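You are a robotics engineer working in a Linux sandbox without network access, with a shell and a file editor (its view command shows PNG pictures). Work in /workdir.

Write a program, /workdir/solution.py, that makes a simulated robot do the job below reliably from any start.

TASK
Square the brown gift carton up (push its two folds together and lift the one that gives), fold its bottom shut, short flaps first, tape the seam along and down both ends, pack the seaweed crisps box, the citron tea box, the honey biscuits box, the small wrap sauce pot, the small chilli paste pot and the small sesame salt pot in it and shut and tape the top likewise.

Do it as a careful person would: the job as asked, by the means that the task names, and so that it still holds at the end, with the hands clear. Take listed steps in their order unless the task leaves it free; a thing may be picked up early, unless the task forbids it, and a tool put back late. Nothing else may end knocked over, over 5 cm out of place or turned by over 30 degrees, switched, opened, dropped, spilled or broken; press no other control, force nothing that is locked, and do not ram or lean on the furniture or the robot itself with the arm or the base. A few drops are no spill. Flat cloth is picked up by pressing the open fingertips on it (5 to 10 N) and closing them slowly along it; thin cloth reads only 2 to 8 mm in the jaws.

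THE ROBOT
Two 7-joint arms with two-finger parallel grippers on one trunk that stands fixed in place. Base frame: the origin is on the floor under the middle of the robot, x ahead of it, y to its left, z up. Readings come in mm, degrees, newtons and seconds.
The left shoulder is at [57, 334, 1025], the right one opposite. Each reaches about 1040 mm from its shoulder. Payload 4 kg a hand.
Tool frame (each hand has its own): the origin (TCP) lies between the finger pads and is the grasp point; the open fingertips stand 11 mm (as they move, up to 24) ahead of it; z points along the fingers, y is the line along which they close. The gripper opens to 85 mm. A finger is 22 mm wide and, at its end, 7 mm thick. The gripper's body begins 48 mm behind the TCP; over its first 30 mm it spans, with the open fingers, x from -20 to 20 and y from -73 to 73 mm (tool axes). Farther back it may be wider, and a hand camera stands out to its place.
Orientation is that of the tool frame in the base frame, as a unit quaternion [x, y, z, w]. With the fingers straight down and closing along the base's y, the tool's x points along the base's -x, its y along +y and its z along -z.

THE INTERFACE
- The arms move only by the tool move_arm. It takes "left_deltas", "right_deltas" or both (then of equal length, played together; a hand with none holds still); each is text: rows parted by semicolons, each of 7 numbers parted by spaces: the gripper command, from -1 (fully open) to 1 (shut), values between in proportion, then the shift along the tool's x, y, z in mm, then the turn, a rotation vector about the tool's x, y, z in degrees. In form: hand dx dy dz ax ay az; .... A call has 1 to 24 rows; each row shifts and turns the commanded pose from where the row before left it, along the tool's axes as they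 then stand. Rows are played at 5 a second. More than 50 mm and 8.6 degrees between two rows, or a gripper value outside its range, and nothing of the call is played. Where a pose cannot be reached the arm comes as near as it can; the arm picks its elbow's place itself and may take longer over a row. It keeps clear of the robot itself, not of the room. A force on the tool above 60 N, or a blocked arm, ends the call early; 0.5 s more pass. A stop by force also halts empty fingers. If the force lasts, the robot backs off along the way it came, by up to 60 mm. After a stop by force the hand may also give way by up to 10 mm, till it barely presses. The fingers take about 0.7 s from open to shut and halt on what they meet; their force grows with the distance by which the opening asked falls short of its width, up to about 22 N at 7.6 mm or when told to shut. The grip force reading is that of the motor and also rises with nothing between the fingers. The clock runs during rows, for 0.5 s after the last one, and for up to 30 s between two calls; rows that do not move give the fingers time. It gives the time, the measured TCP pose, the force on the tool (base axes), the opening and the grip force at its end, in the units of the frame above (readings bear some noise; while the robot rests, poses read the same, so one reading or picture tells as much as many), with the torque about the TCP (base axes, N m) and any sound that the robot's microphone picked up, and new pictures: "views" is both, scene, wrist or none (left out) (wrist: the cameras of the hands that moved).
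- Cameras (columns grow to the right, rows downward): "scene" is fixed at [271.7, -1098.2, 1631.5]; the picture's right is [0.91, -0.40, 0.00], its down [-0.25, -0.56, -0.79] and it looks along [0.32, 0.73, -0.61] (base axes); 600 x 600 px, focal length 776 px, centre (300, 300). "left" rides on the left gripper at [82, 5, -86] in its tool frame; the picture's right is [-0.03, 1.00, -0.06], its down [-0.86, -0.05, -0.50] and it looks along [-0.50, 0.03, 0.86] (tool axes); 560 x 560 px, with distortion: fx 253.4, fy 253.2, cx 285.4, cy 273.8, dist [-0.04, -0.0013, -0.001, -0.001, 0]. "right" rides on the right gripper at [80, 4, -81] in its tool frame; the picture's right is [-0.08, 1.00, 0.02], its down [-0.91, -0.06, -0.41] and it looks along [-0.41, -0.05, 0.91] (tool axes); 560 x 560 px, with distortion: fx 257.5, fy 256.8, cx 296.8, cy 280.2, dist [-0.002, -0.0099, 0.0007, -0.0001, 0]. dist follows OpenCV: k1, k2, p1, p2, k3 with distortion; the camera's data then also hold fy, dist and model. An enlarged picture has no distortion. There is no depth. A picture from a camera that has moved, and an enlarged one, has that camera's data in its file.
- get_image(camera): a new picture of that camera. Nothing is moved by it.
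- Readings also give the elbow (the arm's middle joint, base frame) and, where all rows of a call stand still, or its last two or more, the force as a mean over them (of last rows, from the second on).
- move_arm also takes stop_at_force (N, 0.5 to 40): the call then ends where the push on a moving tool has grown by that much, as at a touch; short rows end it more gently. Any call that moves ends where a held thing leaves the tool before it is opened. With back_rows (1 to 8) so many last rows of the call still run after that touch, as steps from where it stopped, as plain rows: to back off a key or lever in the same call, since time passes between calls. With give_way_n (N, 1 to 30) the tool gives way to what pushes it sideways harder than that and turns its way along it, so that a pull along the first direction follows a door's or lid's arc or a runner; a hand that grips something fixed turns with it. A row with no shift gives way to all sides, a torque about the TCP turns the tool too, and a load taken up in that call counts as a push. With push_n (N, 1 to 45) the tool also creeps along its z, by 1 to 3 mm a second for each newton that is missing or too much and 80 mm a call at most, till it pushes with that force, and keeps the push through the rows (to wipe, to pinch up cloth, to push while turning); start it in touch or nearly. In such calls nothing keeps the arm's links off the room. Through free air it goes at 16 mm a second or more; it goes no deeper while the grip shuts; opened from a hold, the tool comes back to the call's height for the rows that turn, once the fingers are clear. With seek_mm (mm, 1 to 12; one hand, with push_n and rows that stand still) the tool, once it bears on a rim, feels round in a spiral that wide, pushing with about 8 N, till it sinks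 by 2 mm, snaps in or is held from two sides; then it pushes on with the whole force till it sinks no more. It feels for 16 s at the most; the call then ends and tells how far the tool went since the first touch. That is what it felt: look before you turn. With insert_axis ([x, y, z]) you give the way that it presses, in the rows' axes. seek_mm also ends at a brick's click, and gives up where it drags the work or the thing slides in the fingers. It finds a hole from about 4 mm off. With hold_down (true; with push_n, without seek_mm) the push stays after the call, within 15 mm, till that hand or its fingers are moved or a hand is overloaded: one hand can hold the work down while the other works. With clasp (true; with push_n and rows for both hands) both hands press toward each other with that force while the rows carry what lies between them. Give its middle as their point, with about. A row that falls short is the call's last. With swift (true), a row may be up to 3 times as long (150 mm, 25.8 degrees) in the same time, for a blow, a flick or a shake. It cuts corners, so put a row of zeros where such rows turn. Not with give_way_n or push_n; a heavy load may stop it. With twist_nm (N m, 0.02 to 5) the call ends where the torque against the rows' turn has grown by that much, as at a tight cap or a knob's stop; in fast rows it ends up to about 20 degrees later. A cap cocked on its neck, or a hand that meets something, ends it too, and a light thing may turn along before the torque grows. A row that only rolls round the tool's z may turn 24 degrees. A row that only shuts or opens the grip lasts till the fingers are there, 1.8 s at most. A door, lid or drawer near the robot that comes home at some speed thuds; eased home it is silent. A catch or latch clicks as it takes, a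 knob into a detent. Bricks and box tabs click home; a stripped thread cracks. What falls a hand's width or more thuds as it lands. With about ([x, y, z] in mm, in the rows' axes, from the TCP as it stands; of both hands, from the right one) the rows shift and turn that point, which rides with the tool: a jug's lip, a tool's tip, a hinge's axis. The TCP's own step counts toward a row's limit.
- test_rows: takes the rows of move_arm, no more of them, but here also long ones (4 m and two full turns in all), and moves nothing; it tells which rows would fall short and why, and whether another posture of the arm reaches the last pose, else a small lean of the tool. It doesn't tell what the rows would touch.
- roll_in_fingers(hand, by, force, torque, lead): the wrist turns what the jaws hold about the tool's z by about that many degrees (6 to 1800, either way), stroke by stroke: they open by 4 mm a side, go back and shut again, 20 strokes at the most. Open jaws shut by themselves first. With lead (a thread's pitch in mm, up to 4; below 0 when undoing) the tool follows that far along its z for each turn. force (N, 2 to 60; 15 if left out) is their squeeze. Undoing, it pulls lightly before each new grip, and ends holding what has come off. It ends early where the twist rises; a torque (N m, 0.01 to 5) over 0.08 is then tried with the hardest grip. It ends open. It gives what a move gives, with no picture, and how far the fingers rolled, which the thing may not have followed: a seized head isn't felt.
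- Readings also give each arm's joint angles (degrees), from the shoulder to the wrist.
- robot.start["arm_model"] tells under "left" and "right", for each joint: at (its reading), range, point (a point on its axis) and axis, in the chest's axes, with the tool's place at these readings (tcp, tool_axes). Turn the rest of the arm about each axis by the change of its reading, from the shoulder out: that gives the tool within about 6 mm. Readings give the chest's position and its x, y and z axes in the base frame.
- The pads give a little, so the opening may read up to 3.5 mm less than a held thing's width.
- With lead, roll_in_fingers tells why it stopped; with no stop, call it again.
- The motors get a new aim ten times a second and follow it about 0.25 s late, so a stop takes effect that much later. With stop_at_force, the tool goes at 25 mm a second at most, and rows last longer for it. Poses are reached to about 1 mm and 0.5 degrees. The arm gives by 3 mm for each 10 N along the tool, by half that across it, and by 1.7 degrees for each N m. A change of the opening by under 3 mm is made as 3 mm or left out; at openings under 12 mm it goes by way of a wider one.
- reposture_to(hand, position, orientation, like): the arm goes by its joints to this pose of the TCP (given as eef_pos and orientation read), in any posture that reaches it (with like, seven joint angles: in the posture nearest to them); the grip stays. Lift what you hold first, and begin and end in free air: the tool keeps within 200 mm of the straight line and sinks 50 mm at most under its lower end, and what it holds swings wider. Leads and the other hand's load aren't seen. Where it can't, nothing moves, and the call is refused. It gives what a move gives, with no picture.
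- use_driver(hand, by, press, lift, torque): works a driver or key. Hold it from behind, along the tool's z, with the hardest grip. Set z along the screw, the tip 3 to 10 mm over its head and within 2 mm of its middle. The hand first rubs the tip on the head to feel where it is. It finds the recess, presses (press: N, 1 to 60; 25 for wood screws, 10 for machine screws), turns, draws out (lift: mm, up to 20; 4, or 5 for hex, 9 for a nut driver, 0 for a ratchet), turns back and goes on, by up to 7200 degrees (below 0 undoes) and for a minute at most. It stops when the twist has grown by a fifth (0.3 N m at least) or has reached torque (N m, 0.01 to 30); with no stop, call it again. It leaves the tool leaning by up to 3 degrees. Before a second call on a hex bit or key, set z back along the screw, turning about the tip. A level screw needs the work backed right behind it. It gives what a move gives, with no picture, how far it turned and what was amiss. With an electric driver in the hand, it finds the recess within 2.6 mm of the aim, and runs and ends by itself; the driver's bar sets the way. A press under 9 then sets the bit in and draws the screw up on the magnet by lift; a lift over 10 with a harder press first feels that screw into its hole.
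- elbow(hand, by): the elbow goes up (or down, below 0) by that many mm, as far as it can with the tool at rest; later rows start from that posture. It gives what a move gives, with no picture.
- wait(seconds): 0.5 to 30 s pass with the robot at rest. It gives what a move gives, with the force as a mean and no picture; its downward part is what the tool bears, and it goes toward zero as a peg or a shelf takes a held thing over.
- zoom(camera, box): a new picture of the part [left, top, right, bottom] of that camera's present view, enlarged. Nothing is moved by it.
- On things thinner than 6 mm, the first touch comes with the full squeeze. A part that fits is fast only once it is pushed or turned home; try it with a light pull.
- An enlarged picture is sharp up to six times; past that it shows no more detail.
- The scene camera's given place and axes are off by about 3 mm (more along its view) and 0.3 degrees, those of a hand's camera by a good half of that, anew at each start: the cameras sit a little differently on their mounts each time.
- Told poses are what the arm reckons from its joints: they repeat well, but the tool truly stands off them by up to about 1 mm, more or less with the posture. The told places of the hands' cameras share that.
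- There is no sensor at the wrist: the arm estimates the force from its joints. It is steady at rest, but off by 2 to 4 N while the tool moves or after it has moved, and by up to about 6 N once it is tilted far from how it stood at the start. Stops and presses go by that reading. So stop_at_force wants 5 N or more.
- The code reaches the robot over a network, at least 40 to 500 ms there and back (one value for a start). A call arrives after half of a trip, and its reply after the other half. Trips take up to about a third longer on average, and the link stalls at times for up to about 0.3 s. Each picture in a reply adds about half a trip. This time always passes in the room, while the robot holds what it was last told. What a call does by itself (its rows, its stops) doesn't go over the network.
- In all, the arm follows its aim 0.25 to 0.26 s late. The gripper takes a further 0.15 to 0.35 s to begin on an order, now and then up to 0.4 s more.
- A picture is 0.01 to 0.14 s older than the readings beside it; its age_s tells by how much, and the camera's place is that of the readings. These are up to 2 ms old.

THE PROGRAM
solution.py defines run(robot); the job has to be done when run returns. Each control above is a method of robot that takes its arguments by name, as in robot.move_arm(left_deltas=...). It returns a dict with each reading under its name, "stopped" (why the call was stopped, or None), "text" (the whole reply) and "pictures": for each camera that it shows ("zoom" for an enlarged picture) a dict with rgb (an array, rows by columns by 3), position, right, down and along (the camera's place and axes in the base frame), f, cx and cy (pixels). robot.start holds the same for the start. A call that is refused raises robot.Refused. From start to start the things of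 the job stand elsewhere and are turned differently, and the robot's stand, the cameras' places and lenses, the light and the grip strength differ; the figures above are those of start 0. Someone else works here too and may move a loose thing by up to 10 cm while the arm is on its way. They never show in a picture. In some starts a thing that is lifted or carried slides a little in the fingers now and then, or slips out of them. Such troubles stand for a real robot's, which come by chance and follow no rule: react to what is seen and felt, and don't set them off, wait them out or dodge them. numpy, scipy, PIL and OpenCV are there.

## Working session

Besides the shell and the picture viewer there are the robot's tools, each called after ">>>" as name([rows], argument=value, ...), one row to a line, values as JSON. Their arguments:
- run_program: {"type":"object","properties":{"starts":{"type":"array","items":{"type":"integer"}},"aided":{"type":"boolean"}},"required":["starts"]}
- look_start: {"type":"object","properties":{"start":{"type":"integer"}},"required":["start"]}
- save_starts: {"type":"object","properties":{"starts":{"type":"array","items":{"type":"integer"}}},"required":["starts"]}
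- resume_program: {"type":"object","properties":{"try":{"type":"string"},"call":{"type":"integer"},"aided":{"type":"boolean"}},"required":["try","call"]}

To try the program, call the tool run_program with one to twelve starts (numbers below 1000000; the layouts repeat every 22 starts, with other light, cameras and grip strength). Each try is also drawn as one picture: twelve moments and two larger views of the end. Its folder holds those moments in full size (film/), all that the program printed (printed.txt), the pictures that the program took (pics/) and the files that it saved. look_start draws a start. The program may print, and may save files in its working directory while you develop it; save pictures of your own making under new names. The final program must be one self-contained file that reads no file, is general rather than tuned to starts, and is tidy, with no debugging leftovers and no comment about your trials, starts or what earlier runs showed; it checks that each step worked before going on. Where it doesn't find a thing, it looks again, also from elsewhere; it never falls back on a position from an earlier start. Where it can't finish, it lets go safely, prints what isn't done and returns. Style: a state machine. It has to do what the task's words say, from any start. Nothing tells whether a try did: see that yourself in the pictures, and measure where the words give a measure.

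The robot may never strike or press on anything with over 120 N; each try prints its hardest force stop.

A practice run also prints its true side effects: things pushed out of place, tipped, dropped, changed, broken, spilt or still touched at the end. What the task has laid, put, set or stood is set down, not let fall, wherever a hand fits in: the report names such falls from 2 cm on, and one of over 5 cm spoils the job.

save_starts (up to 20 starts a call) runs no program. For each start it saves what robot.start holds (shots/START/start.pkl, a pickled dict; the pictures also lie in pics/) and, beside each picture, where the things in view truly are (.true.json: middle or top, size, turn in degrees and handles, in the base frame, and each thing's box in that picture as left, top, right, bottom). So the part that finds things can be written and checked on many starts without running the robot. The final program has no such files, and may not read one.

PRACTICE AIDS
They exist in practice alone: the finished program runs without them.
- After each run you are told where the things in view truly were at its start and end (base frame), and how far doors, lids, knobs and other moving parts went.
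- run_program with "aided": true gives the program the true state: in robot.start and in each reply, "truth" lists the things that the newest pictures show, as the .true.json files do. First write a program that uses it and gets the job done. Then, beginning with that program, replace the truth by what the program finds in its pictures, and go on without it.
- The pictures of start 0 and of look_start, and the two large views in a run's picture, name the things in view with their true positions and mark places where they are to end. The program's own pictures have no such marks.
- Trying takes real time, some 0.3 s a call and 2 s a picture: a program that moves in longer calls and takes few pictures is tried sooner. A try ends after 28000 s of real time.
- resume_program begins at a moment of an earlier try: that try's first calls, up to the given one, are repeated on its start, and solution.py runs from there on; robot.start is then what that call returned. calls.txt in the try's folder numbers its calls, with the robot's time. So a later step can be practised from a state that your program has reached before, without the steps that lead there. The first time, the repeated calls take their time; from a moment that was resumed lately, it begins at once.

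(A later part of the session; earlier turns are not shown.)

View /workdir/v/a.png

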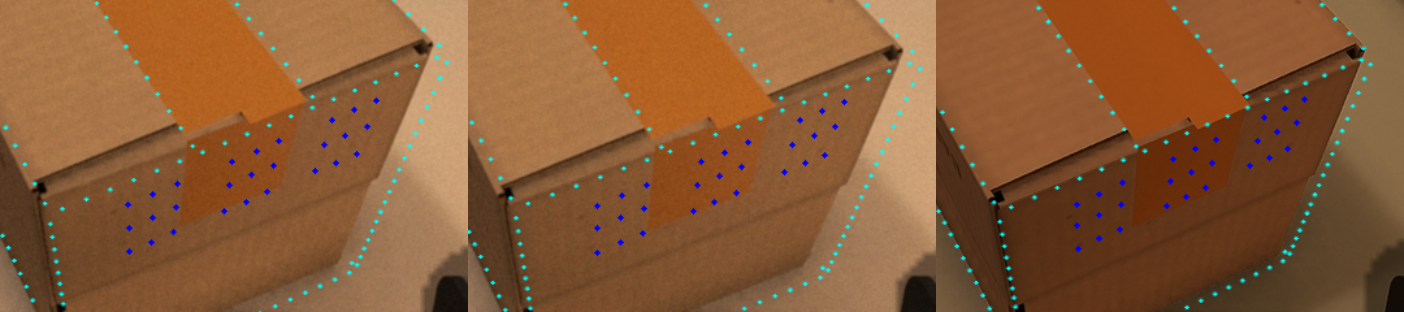

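```bash
cd /workdir && wc -l src/*.py && grep -n "tape_contrast" -A32 src/d_things.py | head -90
```

```text
   140 src/a_base.py
   387 src/b_robot.py
   178 src/c_sight.py
   332 src/d_things.py
   201 src/e_bench.py
   753 src/f_job.py
  1991 total
313:    def tape_contrast(self, views):
314-        """For spots along the seam and down both ends, how much they differ in colour from the card on either side."""
315-        spots = [((x, 0), (8, 0), UP) for x in steps(-92, 92, 21)]
316-        spots += [((108.5 * s, -depth), (0, 2), s * self.axes[:, 0]) for s in (-1, 1) for depth in (12, 28, 47)]
317-        for middle, spread, normal in spots:
318-            rows, contrasts = np.linspace(np.subtract(middle, spread), np.add(middle, spread), 7), [0]
319-            points = np.array([[self.top(x, y + dy, z) for x, z in rows for dy in steps(-10, 10, 2)] for y in (0, -43, 43)])
320-            for view in views:
321-                if unit(view.eye - points[0, 0]) @ normal > 0.15:
322-                    colours = np.median(np.log(view.read(view.rgb, points) + 5), 1)
323-                    contrasts.append(norm(colours[1:] - colours[0]).min())
324-            yield max(contrasts)
325-
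326-    def let_go(self):
327-        """Flaps that nothing holds spring back by about half; short ones stay down under a long one."""
328-        covered = max(self.angle[side] for side in LONG_FLAPS) > 25
329-        for side in () if self.sealed else LONG_FLAPS if covered else SHORT_FLAPS:
330-            self.angle[side] *= 0.58 if self.angle[side] > 59 else 1
331-
332-
```

```bash
cd /workdir && cat src/f_job.py
```

```text
# ---------------------------------------------------------------- the job

FOLD_CONTACT = {'left': (9, 3.7), 'right': (20, 9.3)}
FOLD_LEANS, FOLD_GAP = (20, 32, 44), 7
TAPE_WAY = ((175, -15, -52), (120, -46, -52), (120, 15, -30), (100, 12, 5), (-95, 12, 5), (-125, 15, 45),
            (-120, -48, 80), (-125, -52, 30), (-190, 40, 30))
CANTS, FULL_DROOP = (0, -10, 10), 48
RIGHTING = {0: CANTS, 90: (50,), -90: (-50,), 180: (76, -76)}


def fold_pose(flat, hand, lean, gap=0):
    """Shut fingers with one corner at the crease of a fold; pushed flat, the fold would only jam."""
    out, away = SIDE[hand] * flat.axes[:, 0], flat.axes[:, 1]
    slope, height = FOLD_CONTACT[hand]
    axes = frame((-UP * cosd(slope) - out * sind(slope)) * cosd(lean) + away * sind(lean), out * cosd(slope) - UP * sind(slope))
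    corner = axes @ (-11, -7 * np.sign(axes[2, 1]), fingertip(0))
    return flat.at(SIDE[hand] * (185 + gap), 0, height) - corner, axes


def swung(flat, corner):
    """How far the right fold has swung from where it lay when the carton is opened to this angle."""
    proud = CARD * min(1, corner / 60)
    return flat.axes @ (160 * cosd(corner) + proud * sind(corner) - 160, 0, 160 * sind(corner) - proud * cosd(corner) - 5.6)


class Job(Bench):
    """The states of the work. Each gives the name of the next one."""

    def __init__(self, robot):
        super().__init__(robot)
        self.grip = self.cant = self.gun_home = self.way_back = None
        self.surveys = self.slides = self.taped = 0
        self.gun_astray = False

    # ---- looking

    def survey(self):
        rig, views, aside = self.rig, [], 50 * (0, 1, -1)[self.surveys % 3]
        self.surveys += 1
        unknown = [block((900, 0, 440), (1100, 3000, 880)), block((1100, 0, 900), (660, 3000, 300))]
        for hand, across in (('right', -560), ('right', -290), ('left', 200), ('left', -20)):
            axes = leaning(unit(self.homeward(hand, np.array([560, across, 0])) - X), 27)
            pose = np.array([570, across + aside, 1150]) - axes @ EYE, axes
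            rig.approach(hand, [pose, pose], unknown)
            views.append(rig.view(hand))
        flat = FlatCarton((650, -280, 740), -95)
        flat.seek(views, (150, 320), 45, rise=True)
        _, y, z = flat.foot
        self.table, self.sign = Table((490, y, z), 0), Sign((880, y, z), -90)
        self.tray, self.gun, self.carton = Tray((680, y + 380, z), 0), Gun((700, y - 280, z), 0), flat
        for thing, reach, swing in ((self.table, (110, 0), 20), (self.sign, (130, 220), 45), (self.tray, 170, 90), (self.gun, 170, 70)):
            thing.seek(views, reach, swing)
        for thing in self.things():
            if thing.score < thing.SURE:
                raise Trouble('the %s is not to be found' % thing.NAME)
        self.table.ends = [(thing.foot - self.table.foot) @ self.table.axes[:, 1] + more for thing, more in ((self.gun, -170), (self.tray, 400))]
        self.find_all_goods([])
        return 'make_room'

    def inspect(self):
        """See how the carton stands, and go on with what is due."""
        carton = self.find_carton()
        if isinstance(carton, FlatCarton):
            return 'make_room'
        if carton.lying:
            return 'square_up' if carton.angle['corner'] < 79 and not self.taped else 'roll_over'
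        if carton.sealed:
            return 'check_tape' if self.taped == carton.floored else 'roll_over'
        if self.work_site()[1] > 25:
            return 'bring_back'
        if carton.floored and self.packed < 6:
            return 'count_goods'
        if carton.angle['near'] > 20:
            return 'press_flaps' if carton.angle['far'] > 25 else 'fold_long_flaps'
        return 'fold_short_flaps'

    # ---- squaring up

    def make_room(self):
        """Slide the flat carton to where both hands can get at its folds."""
        rig, flat = self.rig, self.carton
        places = places_round(flat, 80, 10, flat.yaw + steps(-30, 30, 5))
        change = places - np.append(flat.foot, flat.yaw)
        solids, rim = self.solids(flat, self.table), outline(flat.shape()[0], 25)[::2, :4] * (1, 1, 0, 0) + (0, 0, 12, 0)
        merit = -norm(change * (0.04, 0.04, 0, 0.1)) - 6 * 2 ** self.slides * change.any(1)
        merit -= 0.5 * np.maximum(np.abs(places[:, 3] + 88) - 14, 0)
        merit += np.minimum(self.inward(at_places([(-185, 0, 0, 0), (15, -48, 0, 0), (185, 0, 0, 0)], places)).min(1) - 85, 0)
        for share in (0.5, 1):
            merit += 3 * np.minimum(gap_to_solids(at_places(rim, places - (1 - share) * change), solids) - 8, 0)
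        for hand in HANDS:
            merits = []
            for lean in FOLD_LEANS:
                pose = fold_pose(FlatCarton((0, 0, 0), 0), hand, lean, FOLD_GAP)
                gap = gap_to_solids(at_places(carried(hand_balls(0), *pose), places), solids)
                merits.append(2 * np.minimum(gap - 9, 0) - 0.4 * self.strain(hand, [backed(pose, 310)[0]], places))
            merit += np.max(merits, 0)
        change = change[merit.argmax()]
        if merit.max() < -25 and not self.gun_home:
            return 'draw_gun_aside'
        if not change.any():
            return 'open_up'

        def slid(share):
            return moved(flat, flat.foot + share * change[:3], flat.yaw + share * change[3])

        def way(hand, tilt, swing):
            axes = leaning(self.homeward(hand, flat.foot, SIDE[hand] * swing), tilt)
            poses = [touching(slid(share).at(140 * SIDE[hand], 0, 16), axes, -UP) for share in (0, 0.5, 1)]
            return [shifted(poses[0], 110 * UP), *poses, shifted(poses[-1], 60 * UP)]

        choices, others = {}, None
        for hand in HANDS[::-1]:
            choices[hand] = self.plan(hand, way, ((hand,), (20, 35, 45), (30, 0, 60)), solids, others=others)
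            self.reach(hand, way(*choices[hand]), 0, alone=hand == 'right')
            others = rig.balls(hand)
        self.confirm(flat, *HANDS)
        paths = {hand: way(*choices[hand]) for hand in HANDS}
        self.guesses = [slid(1)]
        self.slides += 1
        rig.move({hand: paths[hand][1:2] for hand in HANDS})
        for hand in HANDS:
            rig.bear(hand, -UP, 4)
            paths[hand] = [shifted(pose, rig.aim[hand][0] - paths[hand][1][0]) for pose in paths[hand]]
        rig.move({hand: paths[hand][2:-1] for hand in HANDS}, step=6, rest=2)
        rig.move({hand: paths[hand][-1:] for hand in HANDS}, step=10)
        return 'inspect'

    def draw_gun_aside(self):
        """Slide the tape gun a little away from the carton; it goes back to its place after the taping."""
        rig, carton, grip = self.rig, self.carton, Gun.grip(25)
        self.grasp_gun(grip)
        home = self.gun
        aside = moved(home, home.foot + 35 * carton.axes[:, 0], home.yaw + np.clip(carton.yaw + 90 - home.yaw, -20, 20))
        rig.go('right', aside.way_down(grip, self.cant, short=True)[1], step=4, twist=2)
        self.gun, self.gun_home = moved(aside, aside.at(-6, 0, 0), aside.yaw), home
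        self.let_gun_go()
        return 'inspect'

    def drift(self):
        """How far the carton is best moved along while it opens, to have room and reach for squaring it."""
        flat, drifts = self.carton, steps(-90, 50, 10)
        places = np.array([(*flat.at(drift, 0, 0), flat.yaw) for drift in drifts])
        overhang = [(-185 - out, y, 0.87 * out, CARD) for out in (15, 30, 45, 60) for y in steps(-126, 126, 30)]
        fingers = carried(hand_balls(0), *fold_pose(FlatCarton((0, 0, 0), 0), 'left', FOLD_LEANS[1], FOLD_GAP))
        halo = at_places(np.vstack([overhang, fingers, (205, -15, 70, 30), (-275, -50, 35, 5)]), places)
        merit = 2 * np.minimum(gap_to_solids(halo, self.solids(flat, self.table)) - 20, 0) - 0.01 * np.abs(drifts)
        merit += np.minimum(self.inward(at_places([(15, -116, 0, 0)], places))[:, 0] - 18, 0)
        return drifts[np.argmax(merit - 0.2 * self.strain('left', [(-70, -375, 190)], places))] * flat.axes[:, 0]

    def open_up(self):
        """Push the two folds together, and lift the right one as it gives."""
        rig, flat, drift = self.rig, self.carton, self.drift()

        def way(hand, lean):
            poses = [shifted(fold_pose(flat, hand, lean, FOLD_GAP), height * UP) for height in (90, 14)]
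            for corner in (2, 4, 6, 8, 11, 14, 18, 22, *range(27, 73, 5)):
                squeeze = np.interp(corner, (2, 8, 22, 40), (21, 21, 9, 4))
                offset = np.interp(corner, (22, 72), (0, 1)) * drift + (hand == 'right') * swung(flat, corner)
                poses.append(shifted(fold_pose(flat, hand, lean, -squeeze), offset))
            return poses

        leans, solids = {}, self.solids(flat, self.table)
        for hand in HANDS[::-1]:
            leans[hand] = self.plan(hand, way, ((hand,), FOLD_LEANS), solids, wanted=8)[1]
            self.reach(hand, way(hand, leans[hand]), 0, alone=hand == 'right')
        self.confirm(flat, *HANDS, rise=True)
        paths, errors = {hand: way(hand, leans[hand]) for hand in HANDS}, {}
        rig.move({hand: paths[hand][1:2] for hand in HANDS}, step=15)
        for hand, (slope, height) in FOLD_CONTACT.items():
            sunk = paths[hand][1][0][2] - rig.touch(hand, -35 * UP)[0][2]
            errors[hand] = 14 + height - 22 * sind(slope) - sunk
            paths[hand] = [shifted(pose, errors[hand] * UP) for pose in paths[hand]]
            rig.go(hand, shifted(paths[hand][1], -13.5 * UP))
        if abs(errors['left'] - errors['right']) > 4.5:
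            raise Trouble('a hand came down on something else than the table')
        error = flat.foot[2] + np.mean(list(errors.values())) - self.table.foot[2]
        flat.foot[2] = self.table.foot[2]
        for thing in self.things():
            thing.foot = thing.foot + error * UP
        self.guesses = [Carton(flat.at(80 * cosd(corner) - 80, 0, 0) + drift, flat.yaw, corner) for corner in (24, 14, 34)]
        rig.move({hand: paths[hand][2:10] for hand in HANDS}, step=3)
        rig.move({hand: paths[hand][10:] for hand in HANDS}, step=8, rest=10)
        back = [shifted(paths['right'][-1], swung(flat, corner) - swung(flat, 72)) for corner in range(67, 26, -5)]
        rig.go('right', *back, shifted(back[-1], 12 * flat.axes[:, 0]), shifted(back[-1], 12 * flat.axes[:, 0] + 90 * UP), step=12)
        rig.shift('left', -11 * flat.axes[:, 0])
        rig.shift('left', 110 * UP)
        return 'inspect'

    def square_up(self):
        """The creases spring back by half, so pin the carton by its lowest flap and bend them far past square."""
        rig, carton = self.rig, self.carton
        first = carton.angle['corner']

        def pin(tilt, swing, roll):
            toward = heading(carton.yaw - 90 + swing)
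            pose = touching(carton.at(40 - 80 * cosd(carton.angle['corner']), -116, CARD), leaning(toward, tilt, roll), -UP)
            return [shifted(pose, 90 * toward + 60 * UP), shifted(pose, 35 * toward + 14 * UP), shifted(pose, 8 * UP), pose]

        def pushed(lean, corner):
            flat = FlatCarton(carton.at(80 - 80 * cosd(carton.angle['corner']), 0, 0), carton.yaw)
            down = -flat.axes @ (cosd(max(corner, 70)), 0, sind(max(corner, 70)))
            return shifted(fold_pose(flat, 'right', lean), swung(flat, corner) + 14 * down)

        def push(lean):
            start = shifted(pushed(lean, first), 18 * carton.axes[:, 0])
            return [shifted(start, 90 * UP), start] + [pushed(lean, corner) for corner in steps(first + 5, 138, 6)]

        lean, = self.plan('right', push, (FOLD_LEANS,), self.solids(carton))
        self.reach('right', push(lean), 0, others=rig.swept('left', pin(52, -25, 270)))
        others = rig.swept('right', push(lean), rig.posture('right'))
        choice = self.plan('left', pin, ((52, 58, 46), (-10, -25, 5, -40), (270, 90)), self.solids(carton, self.table), others=others)
        self.reach('left', pin(*choice), 0, alone=False, others=others)
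        self.confirm(carton, *HANDS)
        rig.go('left', *pin(*choice)[1:3], step=15)
        rig.bear('left', -UP, 6)
        self.guesses = [Carton(carton.at(80 * (cosd(corner) - cosd(first)), 0, 0), carton.yaw, corner) for corner in (86, 74, 62, 50)]
        swing_back = [pushed(lean, corner) for corner in steps(135, 66, 6)]
        rig.go('right', *push(lean)[1:], step=16, rest=5)
        rig.go('right', *swing_back, *swing_back[::-1], pushed(lean, 139), step=16, rest=10)
        rig.go('right', *swing_back, shifted(swing_back[-1], 80 * UP), step=16)
        rig.go('left', *pin(*choice)[2::-1], step=15)
        return 'inspect'

    # ---- turning the carton

    def work_site(self):
        """A place near the carton with room all round, which both arms reach well, and how much better it is than its own."""
        here = np.append(self.carton.foot, self.carton.yaw)
        places = np.vstack([places_round(self.carton, 130, 10, steps(-90, -70, 5)), here])
        hands = [(172 * s, y, 62, 36) for s in (-1, 1) for y in (-50, 0, 40)] + [(195 * s, -50, 25, 8) for s in (-1, 1)]
        body = [(x, y, z, 10) for x in steps(-108, 108, 54) for y, z in ((-126, 10), (0, 10), (126, 10), (160, 130))]
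        solids = self.solids(self.carton, self.table, self.gun) + (self.gun_home or self.gun).solids()
        merit = 1.5 * np.minimum(gap_to_solids(at_places(hands + body, places), solids) - 18, 0)
        merit += 2 * np.minimum(self.inward(at_places([(-108, -84, 0, 0), (108, -84, 0, 0)], places)).min(1) - 35, 0)
        merit -= 0.4 * self.strain('left', [(-390, 17, 230), (-300, 0, 420), (-100, -200, 430)], places)
        merit -= 0.4 * self.strain('right', [(370, 30, 300), (-400, -280, 220), (-80, 0, 520), (0, -280, 410)], places)
        merit -= norm((places - here) * (0.02, 0.02, 0, 0.05)) + 2 * np.maximum(np.abs(places[:, 3] + 80) - 10, 0)
        best = merit[:-1].argmax()
        return places[best], merit[best] - merit[-1]

    def roll_over(self):
        """Give the carton a quarter turn, the side toward the robot going up."""
        carton, site = self.carton, self.work_site()[0]
        corner = carton.angle['corner'] if carton.lying else 180 - carton.angle['corner']
        return self.carry(Carton(site[:3], site[3], corner, not carton.lying, self.taped > 0), 90, 22)

    def bring_back(self):
        """Move a carton that has been pushed away to where it can be worked on."""
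        site = self.work_site()[0]
        return self.carry(moved(self.carton, site[:3], site[3]), 0, 9)

    def carry(self, after, roll, height):
        """Clasp the carton between the hands, lift it, roll it and set it down in its new place."""
        rig, before = self.rig, self.carton

        def clasp(hand, rise, stance, lean, share, lift, gap):
            cone, facing = stance
            middle = before.foot + share * (after.foot - before.foot)
            middle[2] += before.height() * cosd(share * roll) + after.height() * sind(share * roll) + lift
            body = turn(UP, before.yaw + share * (after.yaw - before.yaw)) @ turn(X, -share * roll)
< truncated lines 261-454 >
...ion, axes = rig.pose('right')
        carton.foot = carton.foot + ((position + axes @ roller - carton.top(wall - 2)) @ right) * right
        lead((wall + 6, -2, -52), (wall + 6, top + 14, -30), step=8, twist=5)
        for _ in range(4):
            free = lead((97, top + 16, 5), (97, top + 9, 5), step=8, twist=5)
            held_back = lead((97, top - 7, 5), step=3) - free
            if held_back @ right < max(2.5, 0.8 * held_back @ UP):
                break
            rig.shift('right', 15 * UP, step=5)
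            carton.foot = carton.foot - 7 * right
        else:
            raise Trouble('the roller slides off the end of the carton')
        rig.shift('right', -10 * right, step=4)
        press(-UP, free)
        rig.shift('right', -110 * right, step=4)
        self.guesses = [deepcopy(carton)]
        self.guesses[0].sealed = True
        rig.shift('left', 60 * UP - 20 * right, step=10)
        self.park('left')
        press(-UP, free)
        rig.shift('right', -75 * right, step=4)
        lead((-98, top + 8, 5), (-wall - 6, top + 8, 45), (-wall - 8, -7, 80), step=8, twist=5)

        def steady(along, across, tilt, swing, roll):
            pose = touching(carton.top(along, across), leaning(self.homeward('left', carton.foot, swing), tilt, roll), -UP, 30)
            return [shifted(pose, 70 * UP), shifted(pose, 3 * UP)]

        ranges = (-15, -45, -70, 20), (0, -20, -35, -50), (35, 45, 27), (0, -20, 20, -40), (0, 180)
        if rig.best('left', steady, ranges, self.solids(carton), 30, 20, rig.balls('right'))[1] < WORST_MERIT:
            rig.call('elbow', hand='right', by=60)
        choice = self.plan('left', steady, ranges, self.solids(carton), width=30, wanted=20, others=rig.balls('right'))
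        self.reach('left', steady(*choice), 30, alone=False)
        rig.go('left', steady(*choice)[1], step=10)
        rig.bear('left', -UP, 13)
        press(right, rig.lag('right', roller))
        rig.go('right', *[shifted(rig.aim['right'], rise * UP) for rise in (7, -41)], step=3)
        lead((-wall - 3, -48, 80), step=4)
        rig.shift('left', 50 * UP, step=10)
        self.park('left')
        lead((-wall - 3, -52, 55), (-wall - 3, -52, 30), (-wall - 60, -40, 30), step=6, twist=3)
        lead(TAPE_WAY[-1])
        return 'stow_gun'

    def stow_gun(self):
        rig, home = self.rig, self.gun_home or self.gun
        above, down = home.way_down(self.grip, self.cant)
        self.reach('right', [above, down], alone=False)
        rig.go('right', shifted(down, 6 * UP), step=6)
        rig.touch('right', -25 * UP)
        self.gun, self.gun_home = home, None
        self.let_gun_go()
        return 'inspect'

    def fetch_gun(self):
        """Take up the gun that has slipped out of the hand, till it lies on its plate in its place again."""
        rig, home = self.rig, self.gun_home
        gun = self.gun = self.find_fallen_gun([self.gun.foot, home.foot, self.carton.at(0, 180, 0), self.carton.at(-200, 0, 0)])
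        if gun.axes[2, 2] > 0.98 and max(norm(gun.at(x, 0, 0) - home.at(x, 0, 0)) for x in (-100, 100)) < 22:
            self.gun, self.gun_home, self.gun_astray = self.locate([home], ('right',)), None, False
            return 'inspect'

        def way(side, skew, tilt, roll):
            pose = gun.hold(side + skew, tilt, roll)
            return [backed(pose, 80), pose, shifted(pose, (175 - tilt) * UP + 25 * self.homeward('right', pose[0]))]

        ranges = RIGHTING, (0, 14, -14, 28, -28, 40, -40), (35, 20, 45, 5, -10, -25, -40), (180, 0)
        choice = self.plan('right', way, ranges, self.solids(gun, self.table) + self.table.solids()[:1], width=46, wanted=6)
        self.reach('right', way(*choice), 46)
        rig.creep('right', way(*choice)[1])
        self.take('right', gun, 30)
        side, _, tilt, roll = self.grip = choice
        position, axes = gun.hold(side, FULL_DROOP, roll)
        rig.load['right'] = np.vstack([rig.load['right'], carried(gun.balls(), axes.T @ (gun.foot - position), axes.T @ gun.axes)])
        rig.go('right', way(*choice)[2], step=8)
        return 'lay_gun_down'

    def lay_gun_down(self):
        """Set the fetched gun down with its plate as nearly downward as the hand can turn it."""
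        rig, home, (side, _, tilt, roll) = self.rig, self.gun_home, self.grip

        def way(spin, offset, cant, more):
            spot = FallenGun(home.at(*offset, 0), 0)
            spot.axes = turn(UP, home.yaw + spin)
            pose = spot.hold(cant, (tilt + FULL_DROOP) / 2 + more, roll)
            return [shifted(pose, 160 * UP), shifted(pose, 15 * UP)]

        ranges = sorted(range(-150, 181, 30), key=abs), ((0, 0), (-50, 0), (0, -40), (-50, -40)), RIGHTING[side], (-5, -17, 7)
        solids = self.solids(self.table)
        choice, merit = rig.best('right', way, (ranges[0][:1], ranges[1][:1], *ranges[2:]), solids, 40)
        if merit < (-15 if side else WORST_MERIT):
            choice = self.plan('right', way, ranges, solids, width=40, wanted=30, fussy=1)
        self.reach('right', way(*choice))
        rig.touch('right', -190 * UP, 10)
        self.gun.foot = home.foot
        self.release('right', 46)
        rig.go('right', shifted(backed(rig.aim['right'], 60), 10 * UP), step=5)
        return 'fetch_gun'

    def check_tape(self):
        carton, views = self.carton, []
        for hand in HANDS[::-1]:
            swing = carton.yaw - 90 + 65 * SIDE[hand] - yaw_of(self.homeward(hand, carton.foot))
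            views.append(self.gaze(hand, carton.top(), 150, swing, (48, 56, 42)))
        if min(carton.tape_contrast(views)) < 0.15:
            print('The tape does not cover the seam and both ends; taping again.')
            return 'press_flaps'
        self.taped += 1
        return 'finish' if carton.floored else 'roll_over'

    # ---- packing

    def handling(self, hand, good, width, azimuths, tilt, lift, but):
        """The best way down to the good with this grip, as a function, and its merit."""
        def way(azimuth):
            pose = good.at(0, 0, 31), good.axes @ leaning(heading(azimuth), tilt)
            return [shifted(pose, lift * UP), pose]

        solids = self.solids(but, self.table)
        choice, merit = self.rig.best(hand, way, (azimuths,), solids, width + 11, wanted=7, fussy=0)
        return lambda: way(*choice), merit

    def transfer_plan(self, hand, good, start, end, lift):
        """Merit, width, way to the start and way to the end of the best grip for moving the good."""
        plans = [(-np.inf,)]
        for (rank, tilt), (width, azimuths) in product(enumerate((10, -12, 18, 0, 30, -20, 40)), good.GRIPS):
            if max(plan[0] for plan in plans) < -5 - rank:
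                put, merit = self.handling(hand, end, width, azimuths, tilt, lift, good)
                if merit > WORST_MERIT:
                    fetch, more = self.handling(hand, start, width, azimuths, tilt, 80, good)
                    plans.append((merit + more - rank, width, fetch, put))
        return max(plans, key=lambda plan: plan[0])

    def relay_spots(self, good):
        """Free places on the table between the two arms, the most promising first."""
        places = places_round(self.carton, 330, 15, (0,))
        gap = gap_to_solids(at_places([(0, 0, 20, 45), (0, 0, 125, 80)], places), self.solids(self.table, good))
        merit = np.minimum(gap - 25, 0) + 2 * np.minimum(self.inward(places) - 60, 0)
        for hand, easy in (('left', 760), ('right', 660)):
            merit -= 0.3 * np.maximum(norm(places[:, :2] - self.rig.arm[hand].shoulder[:2]) - easy, 0)
        for _ in range(4):
            foot = places[merit.argmax(), :3]
            merit[norm(places[:, :3] - foot) < 40] = -np.inf
            for swing in (0, -35, 35, 90) if good.SWING else (0,):
                yield moved(good, foot, yaw_of(self.homeward('right', foot)) + 90 + swing)

    def is_packed(self, view):
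        """Whether the view shows a good at the next free place in the carton."""
        slot = self.carton.slot(self.packed)
        foot = slot.foot
        return slot.seek([view], 12, min(slot.SWING, 10), screens=self.screens(slot)) > 0.28 and norm(slot.foot - foot) < 22

    def count_goods(self):
        """Find the goods that are still out; one that was on its way may have got into the carton after all."""
        if self.way_back and self.is_packed(self.gaze('right', self.carton.slot(self.packed).middle(), 90, slants=(5, 12, 20))):
            self.packed += 1
        self.find_all_goods([good.foot for good in self.goods if norm(good.foot - self.tray.foot) > 130])
        return 'pack' if self.goods else 'inspect'

    def pack(self):
        """Put the next good in; what neither hand can bring alone is first passed on over the table."""
        slot = self.carton.slot(self.packed)
        kind, lift = type(slot), 197 + self.carton.foot[2] - slot.foot[2]
        goods = sorted((good for good in self.goods if isinstance(good, kind)), key=lambda good: good.foot[1])

        def plans():
            for good in goods:
                for hand in HANDS[::-1]:
                    yield *self.transfer_plan(hand, good, good, slot, lift), hand, good, slot
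                for spot in self.relay_spots(good):
                    onward = self.transfer_plan('right', good, spot, slot, lift)[0]
                    if onward > WORST_MERIT:
                        merit, *rest = self.transfer_plan('left', good, good, spot, 80)
                        yield min(merit, onward - 3), *rest, 'left', good, spot

        best = (-np.inf,)
        for tried, plan in enumerate(plans()):
            best = max(best, plan, key=lambda plan: plan[0])
            if best[0] > -14 - 2 * tried:
                break
        if best[0] < WORST_MERIT:
            raise Trouble('the hands have no room or reach for the next %s' % kind.NAME)
        _, width, fetch, put, hand, good, end = best
        self.pick_up(hand, good, width, fetch)
        self.reach(hand, put())
        if end is slot:
            self.confirm(self.carton, hand)
            slot.foot = self.carton.slot(self.packed).foot
        self.set_down(hand, put())
        if end is not slot:
            good.foot, good.yaw = end.foot, end.yaw
        elif self.is_packed(self.rig.view(hand, slot.middle(), 90)):
            self.goods.remove(good)
            self.packed += 1
        else:
            raise Trouble('the %s is not to be seen in the carton' % kind.NAME)
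        return 'pack' if self.goods else 'inspect'

    def pick_up(self, hand, good, width, fetch):
        self.reach(hand, fetch(), min(85, width + 13))
        self.confirm(good, hand)
        self.rig.creep(hand, fetch()[1])
        self.take(hand, good, width)
        self.way_back = fetch()
        self.rig.go(hand, fetch()[0], step=15)
        if self.rig.grip_force(hand) < 0.2:
            self.rig.load[hand] = NO_BALLS
            raise Trouble('the %s has not come up with the hand' % good.NAME)

    def set_down(self, hand, way):
        """Lower the good till it stands; on the last stretch it may slide in the fingers."""
        rig = self.rig
        rig.go(hand, shifted(way[1], 45 * UP), step=15)
        rig.creep(hand, shifted(way[1], 14 * UP))
        rig.load[hand] = NO_BALLS
        rig.go(hand, shifted(way[1], -2 * UP), step=3, stop_at_force=7)
        self.release(hand, rig.width(hand) + 8)
        rig.go(hand, way[0], step=15)

    # ---- ending and recovering

    def finish(self):
        for hand in HANDS:
            self.park(hand)

    def put_down(self):
        """Set down whatever is still held, and note where anything was lost."""
        rig = self.rig
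        for hand, thing in list(self.held.items()):
            if thing is self.gun:
                self.gun_home, self.gun_astray = self.gun_home or deepcopy(thing), True
            if not len(rig.load[hand]):
                thing.foot = np.append(rig.pose(hand)[0][:2], thing.foot[2])
                self.release(hand, min(85, rig.opening[hand] + 10))
            elif thing is self.gun:
                self.park('left')
                self.withdraw(hand)
                if isinstance(thing, FallenGun):
                    self.lay_gun_down()
                else:
                    self.stow_gun()
                    self.gun_home = deepcopy(self.gun)
            else:
                self.withdraw(hand)
                self.reach(hand, self.way_back)
                self.set_down(hand, self.way_back)

    def recover(self, state):
        """Get the hands free and clear after a Trouble; gives the state from which to try again."""
        rig = self.rig
        if state == 'survey':
            return state
        if state == 'fold_long_flaps' and rig.opening['left'] < 1:
            rig.jaws(left=14)
        if state != 'take_gun' or self.held:
            self.withdraw('left')
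        self.put_down()
        self.withdraw('right')
        if self.gun_astray:
            with suppress(Trouble):
                self.find_carton()
            return 'fetch_gun'
        if state in ('draw_gun_aside', 'take_gun', 'stow_gun'):
            self.gun = self.locate([self.gun], ('right',))
        return state if state == 'take_gun' else 'inspect'

    def give_up(self):
        """Let go safely: what cannot be put back is lowered onto whatever is under it."""
        with suppress(Trouble, self.rig.robot.Refused):
            self.put_down()
        for hand in HANDS:
            with suppress(Trouble, self.rig.robot.Refused):
                if hand in self.held:
                    self.rig.touch(hand, (self.table.foot[2] - self.rig.pose(hand)[0][2]) * UP)
                    self.release(hand, min(85, self.rig.width(hand) + 12))
                if self.table:
                    self.withdraw(hand)

    def undone(self):
        squared = isinstance(self.carton, Carton) and self.carton.angle['corner'] >= 79
        parts = {'squaring the carton up': squared, 'shutting and taping its bottom': self.taped > 0,
                 'packing %d of the six goods' % (6 - self.packed): self.packed == 6,
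                 'shutting and taping its top': self.taped > 1, 'putting the tape gun back': not self.gun_home}
        return [part for part, done in parts.items() if not done]


def run(robot):
    job, state, failed, visits = Job(robot), 'survey', False, Counter()
    while state:
        stage = state, job.taped, job.packed
        visits[stage] += 1
        if visits[stage] > (20 if state == 'inspect' else 10):
            break
        try:
            state, failed = job.recover(state) if failed else getattr(job, state)(), False
        except (Trouble, robot.Refused) as trouble:
            print('Trouble in %s: %s' % (state, trouble))
            failed = True
    if state:
        job.give_up()
    print('Not done: %s.' % '; '.join(job.undone()) if job.undone() else 'The carton is packed, shut and taped.')
```

```bash
cd /workdir && sed -n 255,460p src/f_job.py
```

```text
        def clasp(hand, rise, stance, lean, share, lift, gap):
            cone, facing = stance
            middle = before.foot + share * (after.foot - before.foot)
            middle[2] += before.height() * cosd(share * roll) + after.height() * sind(share * roll) + lift
            body = turn(UP, before.yaw + share * (after.yaw - before.yaw)) @ turn(X, -share * roll)
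            toward = turn(X, -lean - 0.6 * (90 - roll)) @ -Y
            tool = frame(-SIDE[hand] * X * cosd(cone) - toward * sind(cone), facing * toward)
            return middle + body @ ((SIDE[hand] * (108.5 + gap), 0, rise) - tool @ (11 * facing, 0, fingertip(30))), body @ tool

        def way(*choice):
            stages = [(0, 70, 45), (0, 0, 14), (0, 0, -8), *[(share, height, -8) for share in np.linspace(0, 1, 10)],
                      (1, 0, -8), (1, 0, 12), (1, 70, 35)]
            return [clasp(*choice, *stage) for stage in stages]

        plans = []
        for rise in (0, 16):
            ranges = (rise,), ((35, 1), (42, 1), (48, 1), (48, -1), (55, -1)), (15, 5, 25, -5)
            plans.append([rig.best(hand, way, ((hand,), *ranges), self.solids(before), 30) for hand in HANDS])
            if min(merit for _, merit in plans[-1]) > -12:
                break
        plan = max(plans, key=lambda plan: plan[0][1] + plan[1][1])
        merit = min(plan[0][1], plan[1][1])
        if merit < -45 and not self.gun_home:
            return 'draw_gun_aside'
        if merit < WORST_MERIT:
            raise Trouble('the hands have no room or reach to carry the carton')
        for choice, _ in plan[::-1]:
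            self.reach(choice[0], way(*choice), 30, alone=choice[0] == 'right')
        self.confirm(before, *HANDS)
        self.guesses = [after]
        for part, step in ((slice(1, 2), 15), (slice(2, 3), 4), (slice(3, -3), 10), (slice(-3, -1), 4), (slice(-1, None), 15)):
            rig.move({choice[0]: way(*choice)[part] for choice, _ in plan}, step=step, twist=4)
        return 'inspect'

    # ---- folding the flaps

    def combing(self, side, along, tilt, roll):
        """Poses in which the open hand folds a flap with one finger, to end astride of it and the opposite one."""
        carton, poses = self.carton, []
        out = -carton.on_flap(side, 0, 0)[1]
        crease = np.cross(UP, out)
        axes = leaning(-crease, tilt, roll)
        corner = axes @ (-11 * np.clip(axes[2, 0] * 99, -1, 1), 0, fingertip(85)) + 42.5 * out
        last = 64 if side in SHORT_FLAPS else 39
        for angle in np.linspace(carton.angle[side], 90, 10):
            radius = np.interp(angle, (0, 70), (62, last))
            poses.append((carton.on_flap(side, angle, radius)[0] + along * crease - corner, axes))
        return [shifted(poses[0], 90 * UP + 20 * out), shifted(poses[0], 20 * out)] + poses

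    def fold_short_flaps(self):
        """Each hand folds one, so that the pushes cancel; the right hand then keeps both down."""
        rig, carton = self.rig, self.carton

        def poking(tilt, swing, roll):
            axes, poses = leaning(heading(carton.yaw + 180 + swing), tilt, roll), []
            for angle in np.linspace(carton.angle['left'], 90, 10):
                point, push = carton.on_flap('left', angle, np.interp(angle, (40, 90), (62, 42)))
                poses.append(touching(point + 15 * carton.axes[:, 1], axes, push))
            return [shifted(poses[0], 70 * UP - 70 * carton.axes[:, 0]), shifted(poses[0], -16 * carton.axes[:, 0])] + poses

        solids = self.solids(carton) + carton.sides(*LONG_FLAPS)
        right = self.plan('right', self.combing, (('right',), (15,), (8, 15, 2), (0, 180)), solids, width=85)
        self.reach('right', self.combing(*right), 85)
        left = self.plan('left', poking, ((62, 70, 54), (0, 12, 24), (0, 180, 90, 270)), solids + carton.sides('left')[:1],
                         others=rig.swept('right', self.combing(*right)[:7], rig.posture('right')))
        self.reach('left', poking(*left), 0, alone=False)
        self.confirm(carton, *HANDS)
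        paths = {'left': poking(*left), 'right': self.combing(*right)}
        rig.move({hand: paths[hand][1:2] for hand in HANDS})
        rig.move({hand: paths[hand][2:8] for hand in HANDS}, step=9)
        for hand in HANDS:
            rig.go(hand, *paths[hand][8:], shifted(paths[hand][-1], -3 * UP), step=9)
            carton.angle[hand] = 90
            self.expect(hand, paths[hand][-1], 'a short flap does not go down')
        rig.shift('left', 50 * UP - 90 * carton.axes[:, 0])
        return 'fold_long_flaps'

    def fold_long_flaps(self):
        """The left hand turns the near one in and holds the carton by it, while the right hand folds the far one."""
        rig, carton = self.rig, self.carton
        right, away, _ = carton.axes.T

        def pinching(lean, roll):
            poses = []
            for angle in steps(carton.angle['near'], 62, 8):
                point, push = carton.on_flap('near', angle, 62)
                up = np.cross(right, push)
                poses.append((point + push * CARD / 2 - 100 * right, frame(right * sind(lean) - up * cosd(lean), up) @ turn(UP, roll)))
            return [backed(poses[0], 75)] + poses + [shifted(poses[-1], -45 * right), shifted(poses[-1], 40 * UP - 80 * right)]

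        def hooking(along, tilt, swing, roll):
            axes, poses = leaning(heading(carton.yaw - 90 + swing), tilt, roll), []
            for angle in range(0, 91, 10):
                edge, push = carton.on_flap('far', angle, FLAP)[0], carton.on_flap('far', max(angle, tilt), 0)[1]
                below = np.interp(angle, (30, 90), (14, 42)) * np.cross(right, push)
                poses.append(touching(edge + below + along * right, axes, push))
            return [shifted(poses[0], 45 * UP + 12 * away), shifted(poses[0], 12 * away)] + poses

        pinch = self.plan('left', pinching, ((70, 78, 60, 86, 50), (0, 180)), self.solids(carton), others=rig.balls('right'))
        self.reach('left', pinching(*pinch), 40, alone=False)
        self.confirm(carton, *HANDS)
        rig.go('left', pinching(*pinch)[1], step=15)
        rig.jaws(left=0)
        rig.go('left', *pinching(*pinch)[2:-2], twist=4)
        carton.angle['near'] = 60
        rig.go('right', backed(rig.aim['right'], 120))
        ranges = (-30, 0), (25, 35, 45), (0, 25, -25), (0, 180)
        hook = self.plan('right', hooking, ranges, self.solids(carton) + carton.sides('near'), others=rig.balls('left'))
        self.reach('right', hooking(*hook), 0, alone=False)
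        rig.go('right', *hooking(*hook)[1:], hooking(40, *hook[1:])[-1], step=9)
        rig.bear('right', -UP, 8)
        rig.jaws(left=14)
        rig.go('left', *pinching(*pinch)[-2:], step=12)
        carton.angle.update(near=30, far=90)
        ranges = ('near',), (-62,), (42, 50, 34, 58), (180, 0)
        comb = self.plan('left', self.combing, ranges, self.solids(carton), width=85, others=rig.balls('right'))
        self.reach('left', self.combing(*comb), 85, alone=False)
        rig.go('left', *self.combing(*comb)[1:], step=9)
        rig.bear('left', -UP, 14)
        carton.angle['near'] = 90
        self.expect('left', self.combing(*comb)[-1], 'the long flaps do not lie flat')
        rig.go('right', backed(rig.aim['right'], 70))
        return 'take_gun'

    def press_flaps(self):
        """Long flaps that were shut before are pressed down together, from above."""
        rig, carton = self.rig, self.carton

        def way(tilt, roll):
            pose = self.combing('near', -62, tilt, roll)[-1]
            return [shifted(pose, 120 * UP), pose]

        choice = self.plan('left', way, ((42, 50, 34, 58), (180, 0)), self.solids(carton), width=85)
        self.reach('left', way(*choice), 85)
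        rig.go('left', way(*choice)[1], step=8)
        for depth in (12,) if carton.sealed else (22, 15):
            rig.bear('left', -UP, depth)
        carton.angle.update(near=90, far=90)
        self.expect('left', way(*choice)[1], 'the long flaps do not lie flat')
        return 'take_gun'

    # ---- taping

    def gun_pose(self, along, height, lean, grip):
        """The hand's pose that puts the roller's middle over the seam; lean swings the handle to the left."""
        position, axes = grip
        gun = self.carton.axes @ np.column_stack([(sind(lean), 0, -cosd(lean)), (cosd(lean), 0, sind(lean)), -Y])
        return self.carton.top(along, 0, height) + gun @ (position - Gun.ROLLER), gun @ axes

    def grasp_gun(self, grip, then=None):
        rig, gun = self.rig, self.gun
        choice = self.plan('right', gun.way_down, ((grip,), CANTS), self.solids(gun, self.table), width=50, fussy=6)
        self.reach('right', gun.way_down(*choice, short=True), 50, alone=False, then=then)
        self.confirm(gun, 'right')
        rig.creep('right', gun.way_down(*choice, short=True)[1])
        rig.jaws(right=29)
        rig.go('right', *[shifted(rig.aim['right'], gun.axes @ (8, 0, z)) for z in (0, -5)], step=3)
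        self.take('right', gun, 22)
        self.grip, self.cant = choice

    def let_gun_go(self):
        self.release('right', 50)
        self.rig.go('right', *self.gun.way_down(self.grip, self.cant, short=True)[::-1], step=15)

    def take_gun(self):
        rig = self.rig

        def taping(tilt):
            return [self.gun_pose(*stage, Gun.grip(tilt)) for stage in TAPE_WAY]

        def merit(tilt):
            solids = self.solids(self.gun, self.table)
            picking = rig.best('right', self.gun.way_down, ((Gun.grip(tilt),), CANTS), solids, 50, fussy=6)[1]
            return picking + sum(rig.best('right', taping, ((tilt + droop,),), solids, 22)[1] for droop in (0, 9)) - abs(tilt - 22)

        tilt = max((22, 17, 27, 12), key=merit)
        self.grasp_gun(Gun.grip(tilt), taping(tilt))
        rig.shift('right', 70 * UP, step=10)
        return 'tape'

    def tape(self):
        """Up the right wall, along the seam and down the left wall; the left hand steadies the carton."""
        rig, carton = self.rig, self.carton
        right, wall, top = carton.axes[:, 0], 108.5 + Gun.ROLLER_RADIUS, Gun.ROLLER_RADIUS
        self.reach('right', [self.gun_pose(*stage, self.grip) for stage in TAPE_WAY], alone=False, others=NO_BALLS)
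        grip = Gun.seen_grip(rig.view('right', masked=False), rig.pose('right'), self.grip)
        roller = grip[1].T @ (Gun.ROLLER - grip[0])

        def lead(*stages, **options):
            rig.go('right', *[self.gun_pose(*stage, grip) for stage in stages], **options)
            return rig.lag('right', roller)

        def press(push, free):
            rig.bear('right', push, 7.5 - np.clip(free @ push, -2.5, 2.5), roller, loose=True)

        lead((wall + 25, -46, -52))
        press(-right, lead((wall + 5, -46, -52), step=5))
        rig.shift('right', 44 * UP, step=4)
        position, axes = rig.pose('right')
        carton.foot = carton.foot + ((position + axes @ roller - carton.top(wall - 2)) @ right) * right
        lead((wall + 6, -2, -52), (wall + 6, top + 14, -30), step=8, twist=5)
        for _ in range(4):
            free = lead((97, top + 16, 5), (97, top + 9, 5), step=8, twist=5)
            held_back = lead((97, top - 7, 5), step=3) - free
            if held_back @ right < max(2.5, 0.8 * held_back @ UP):
```

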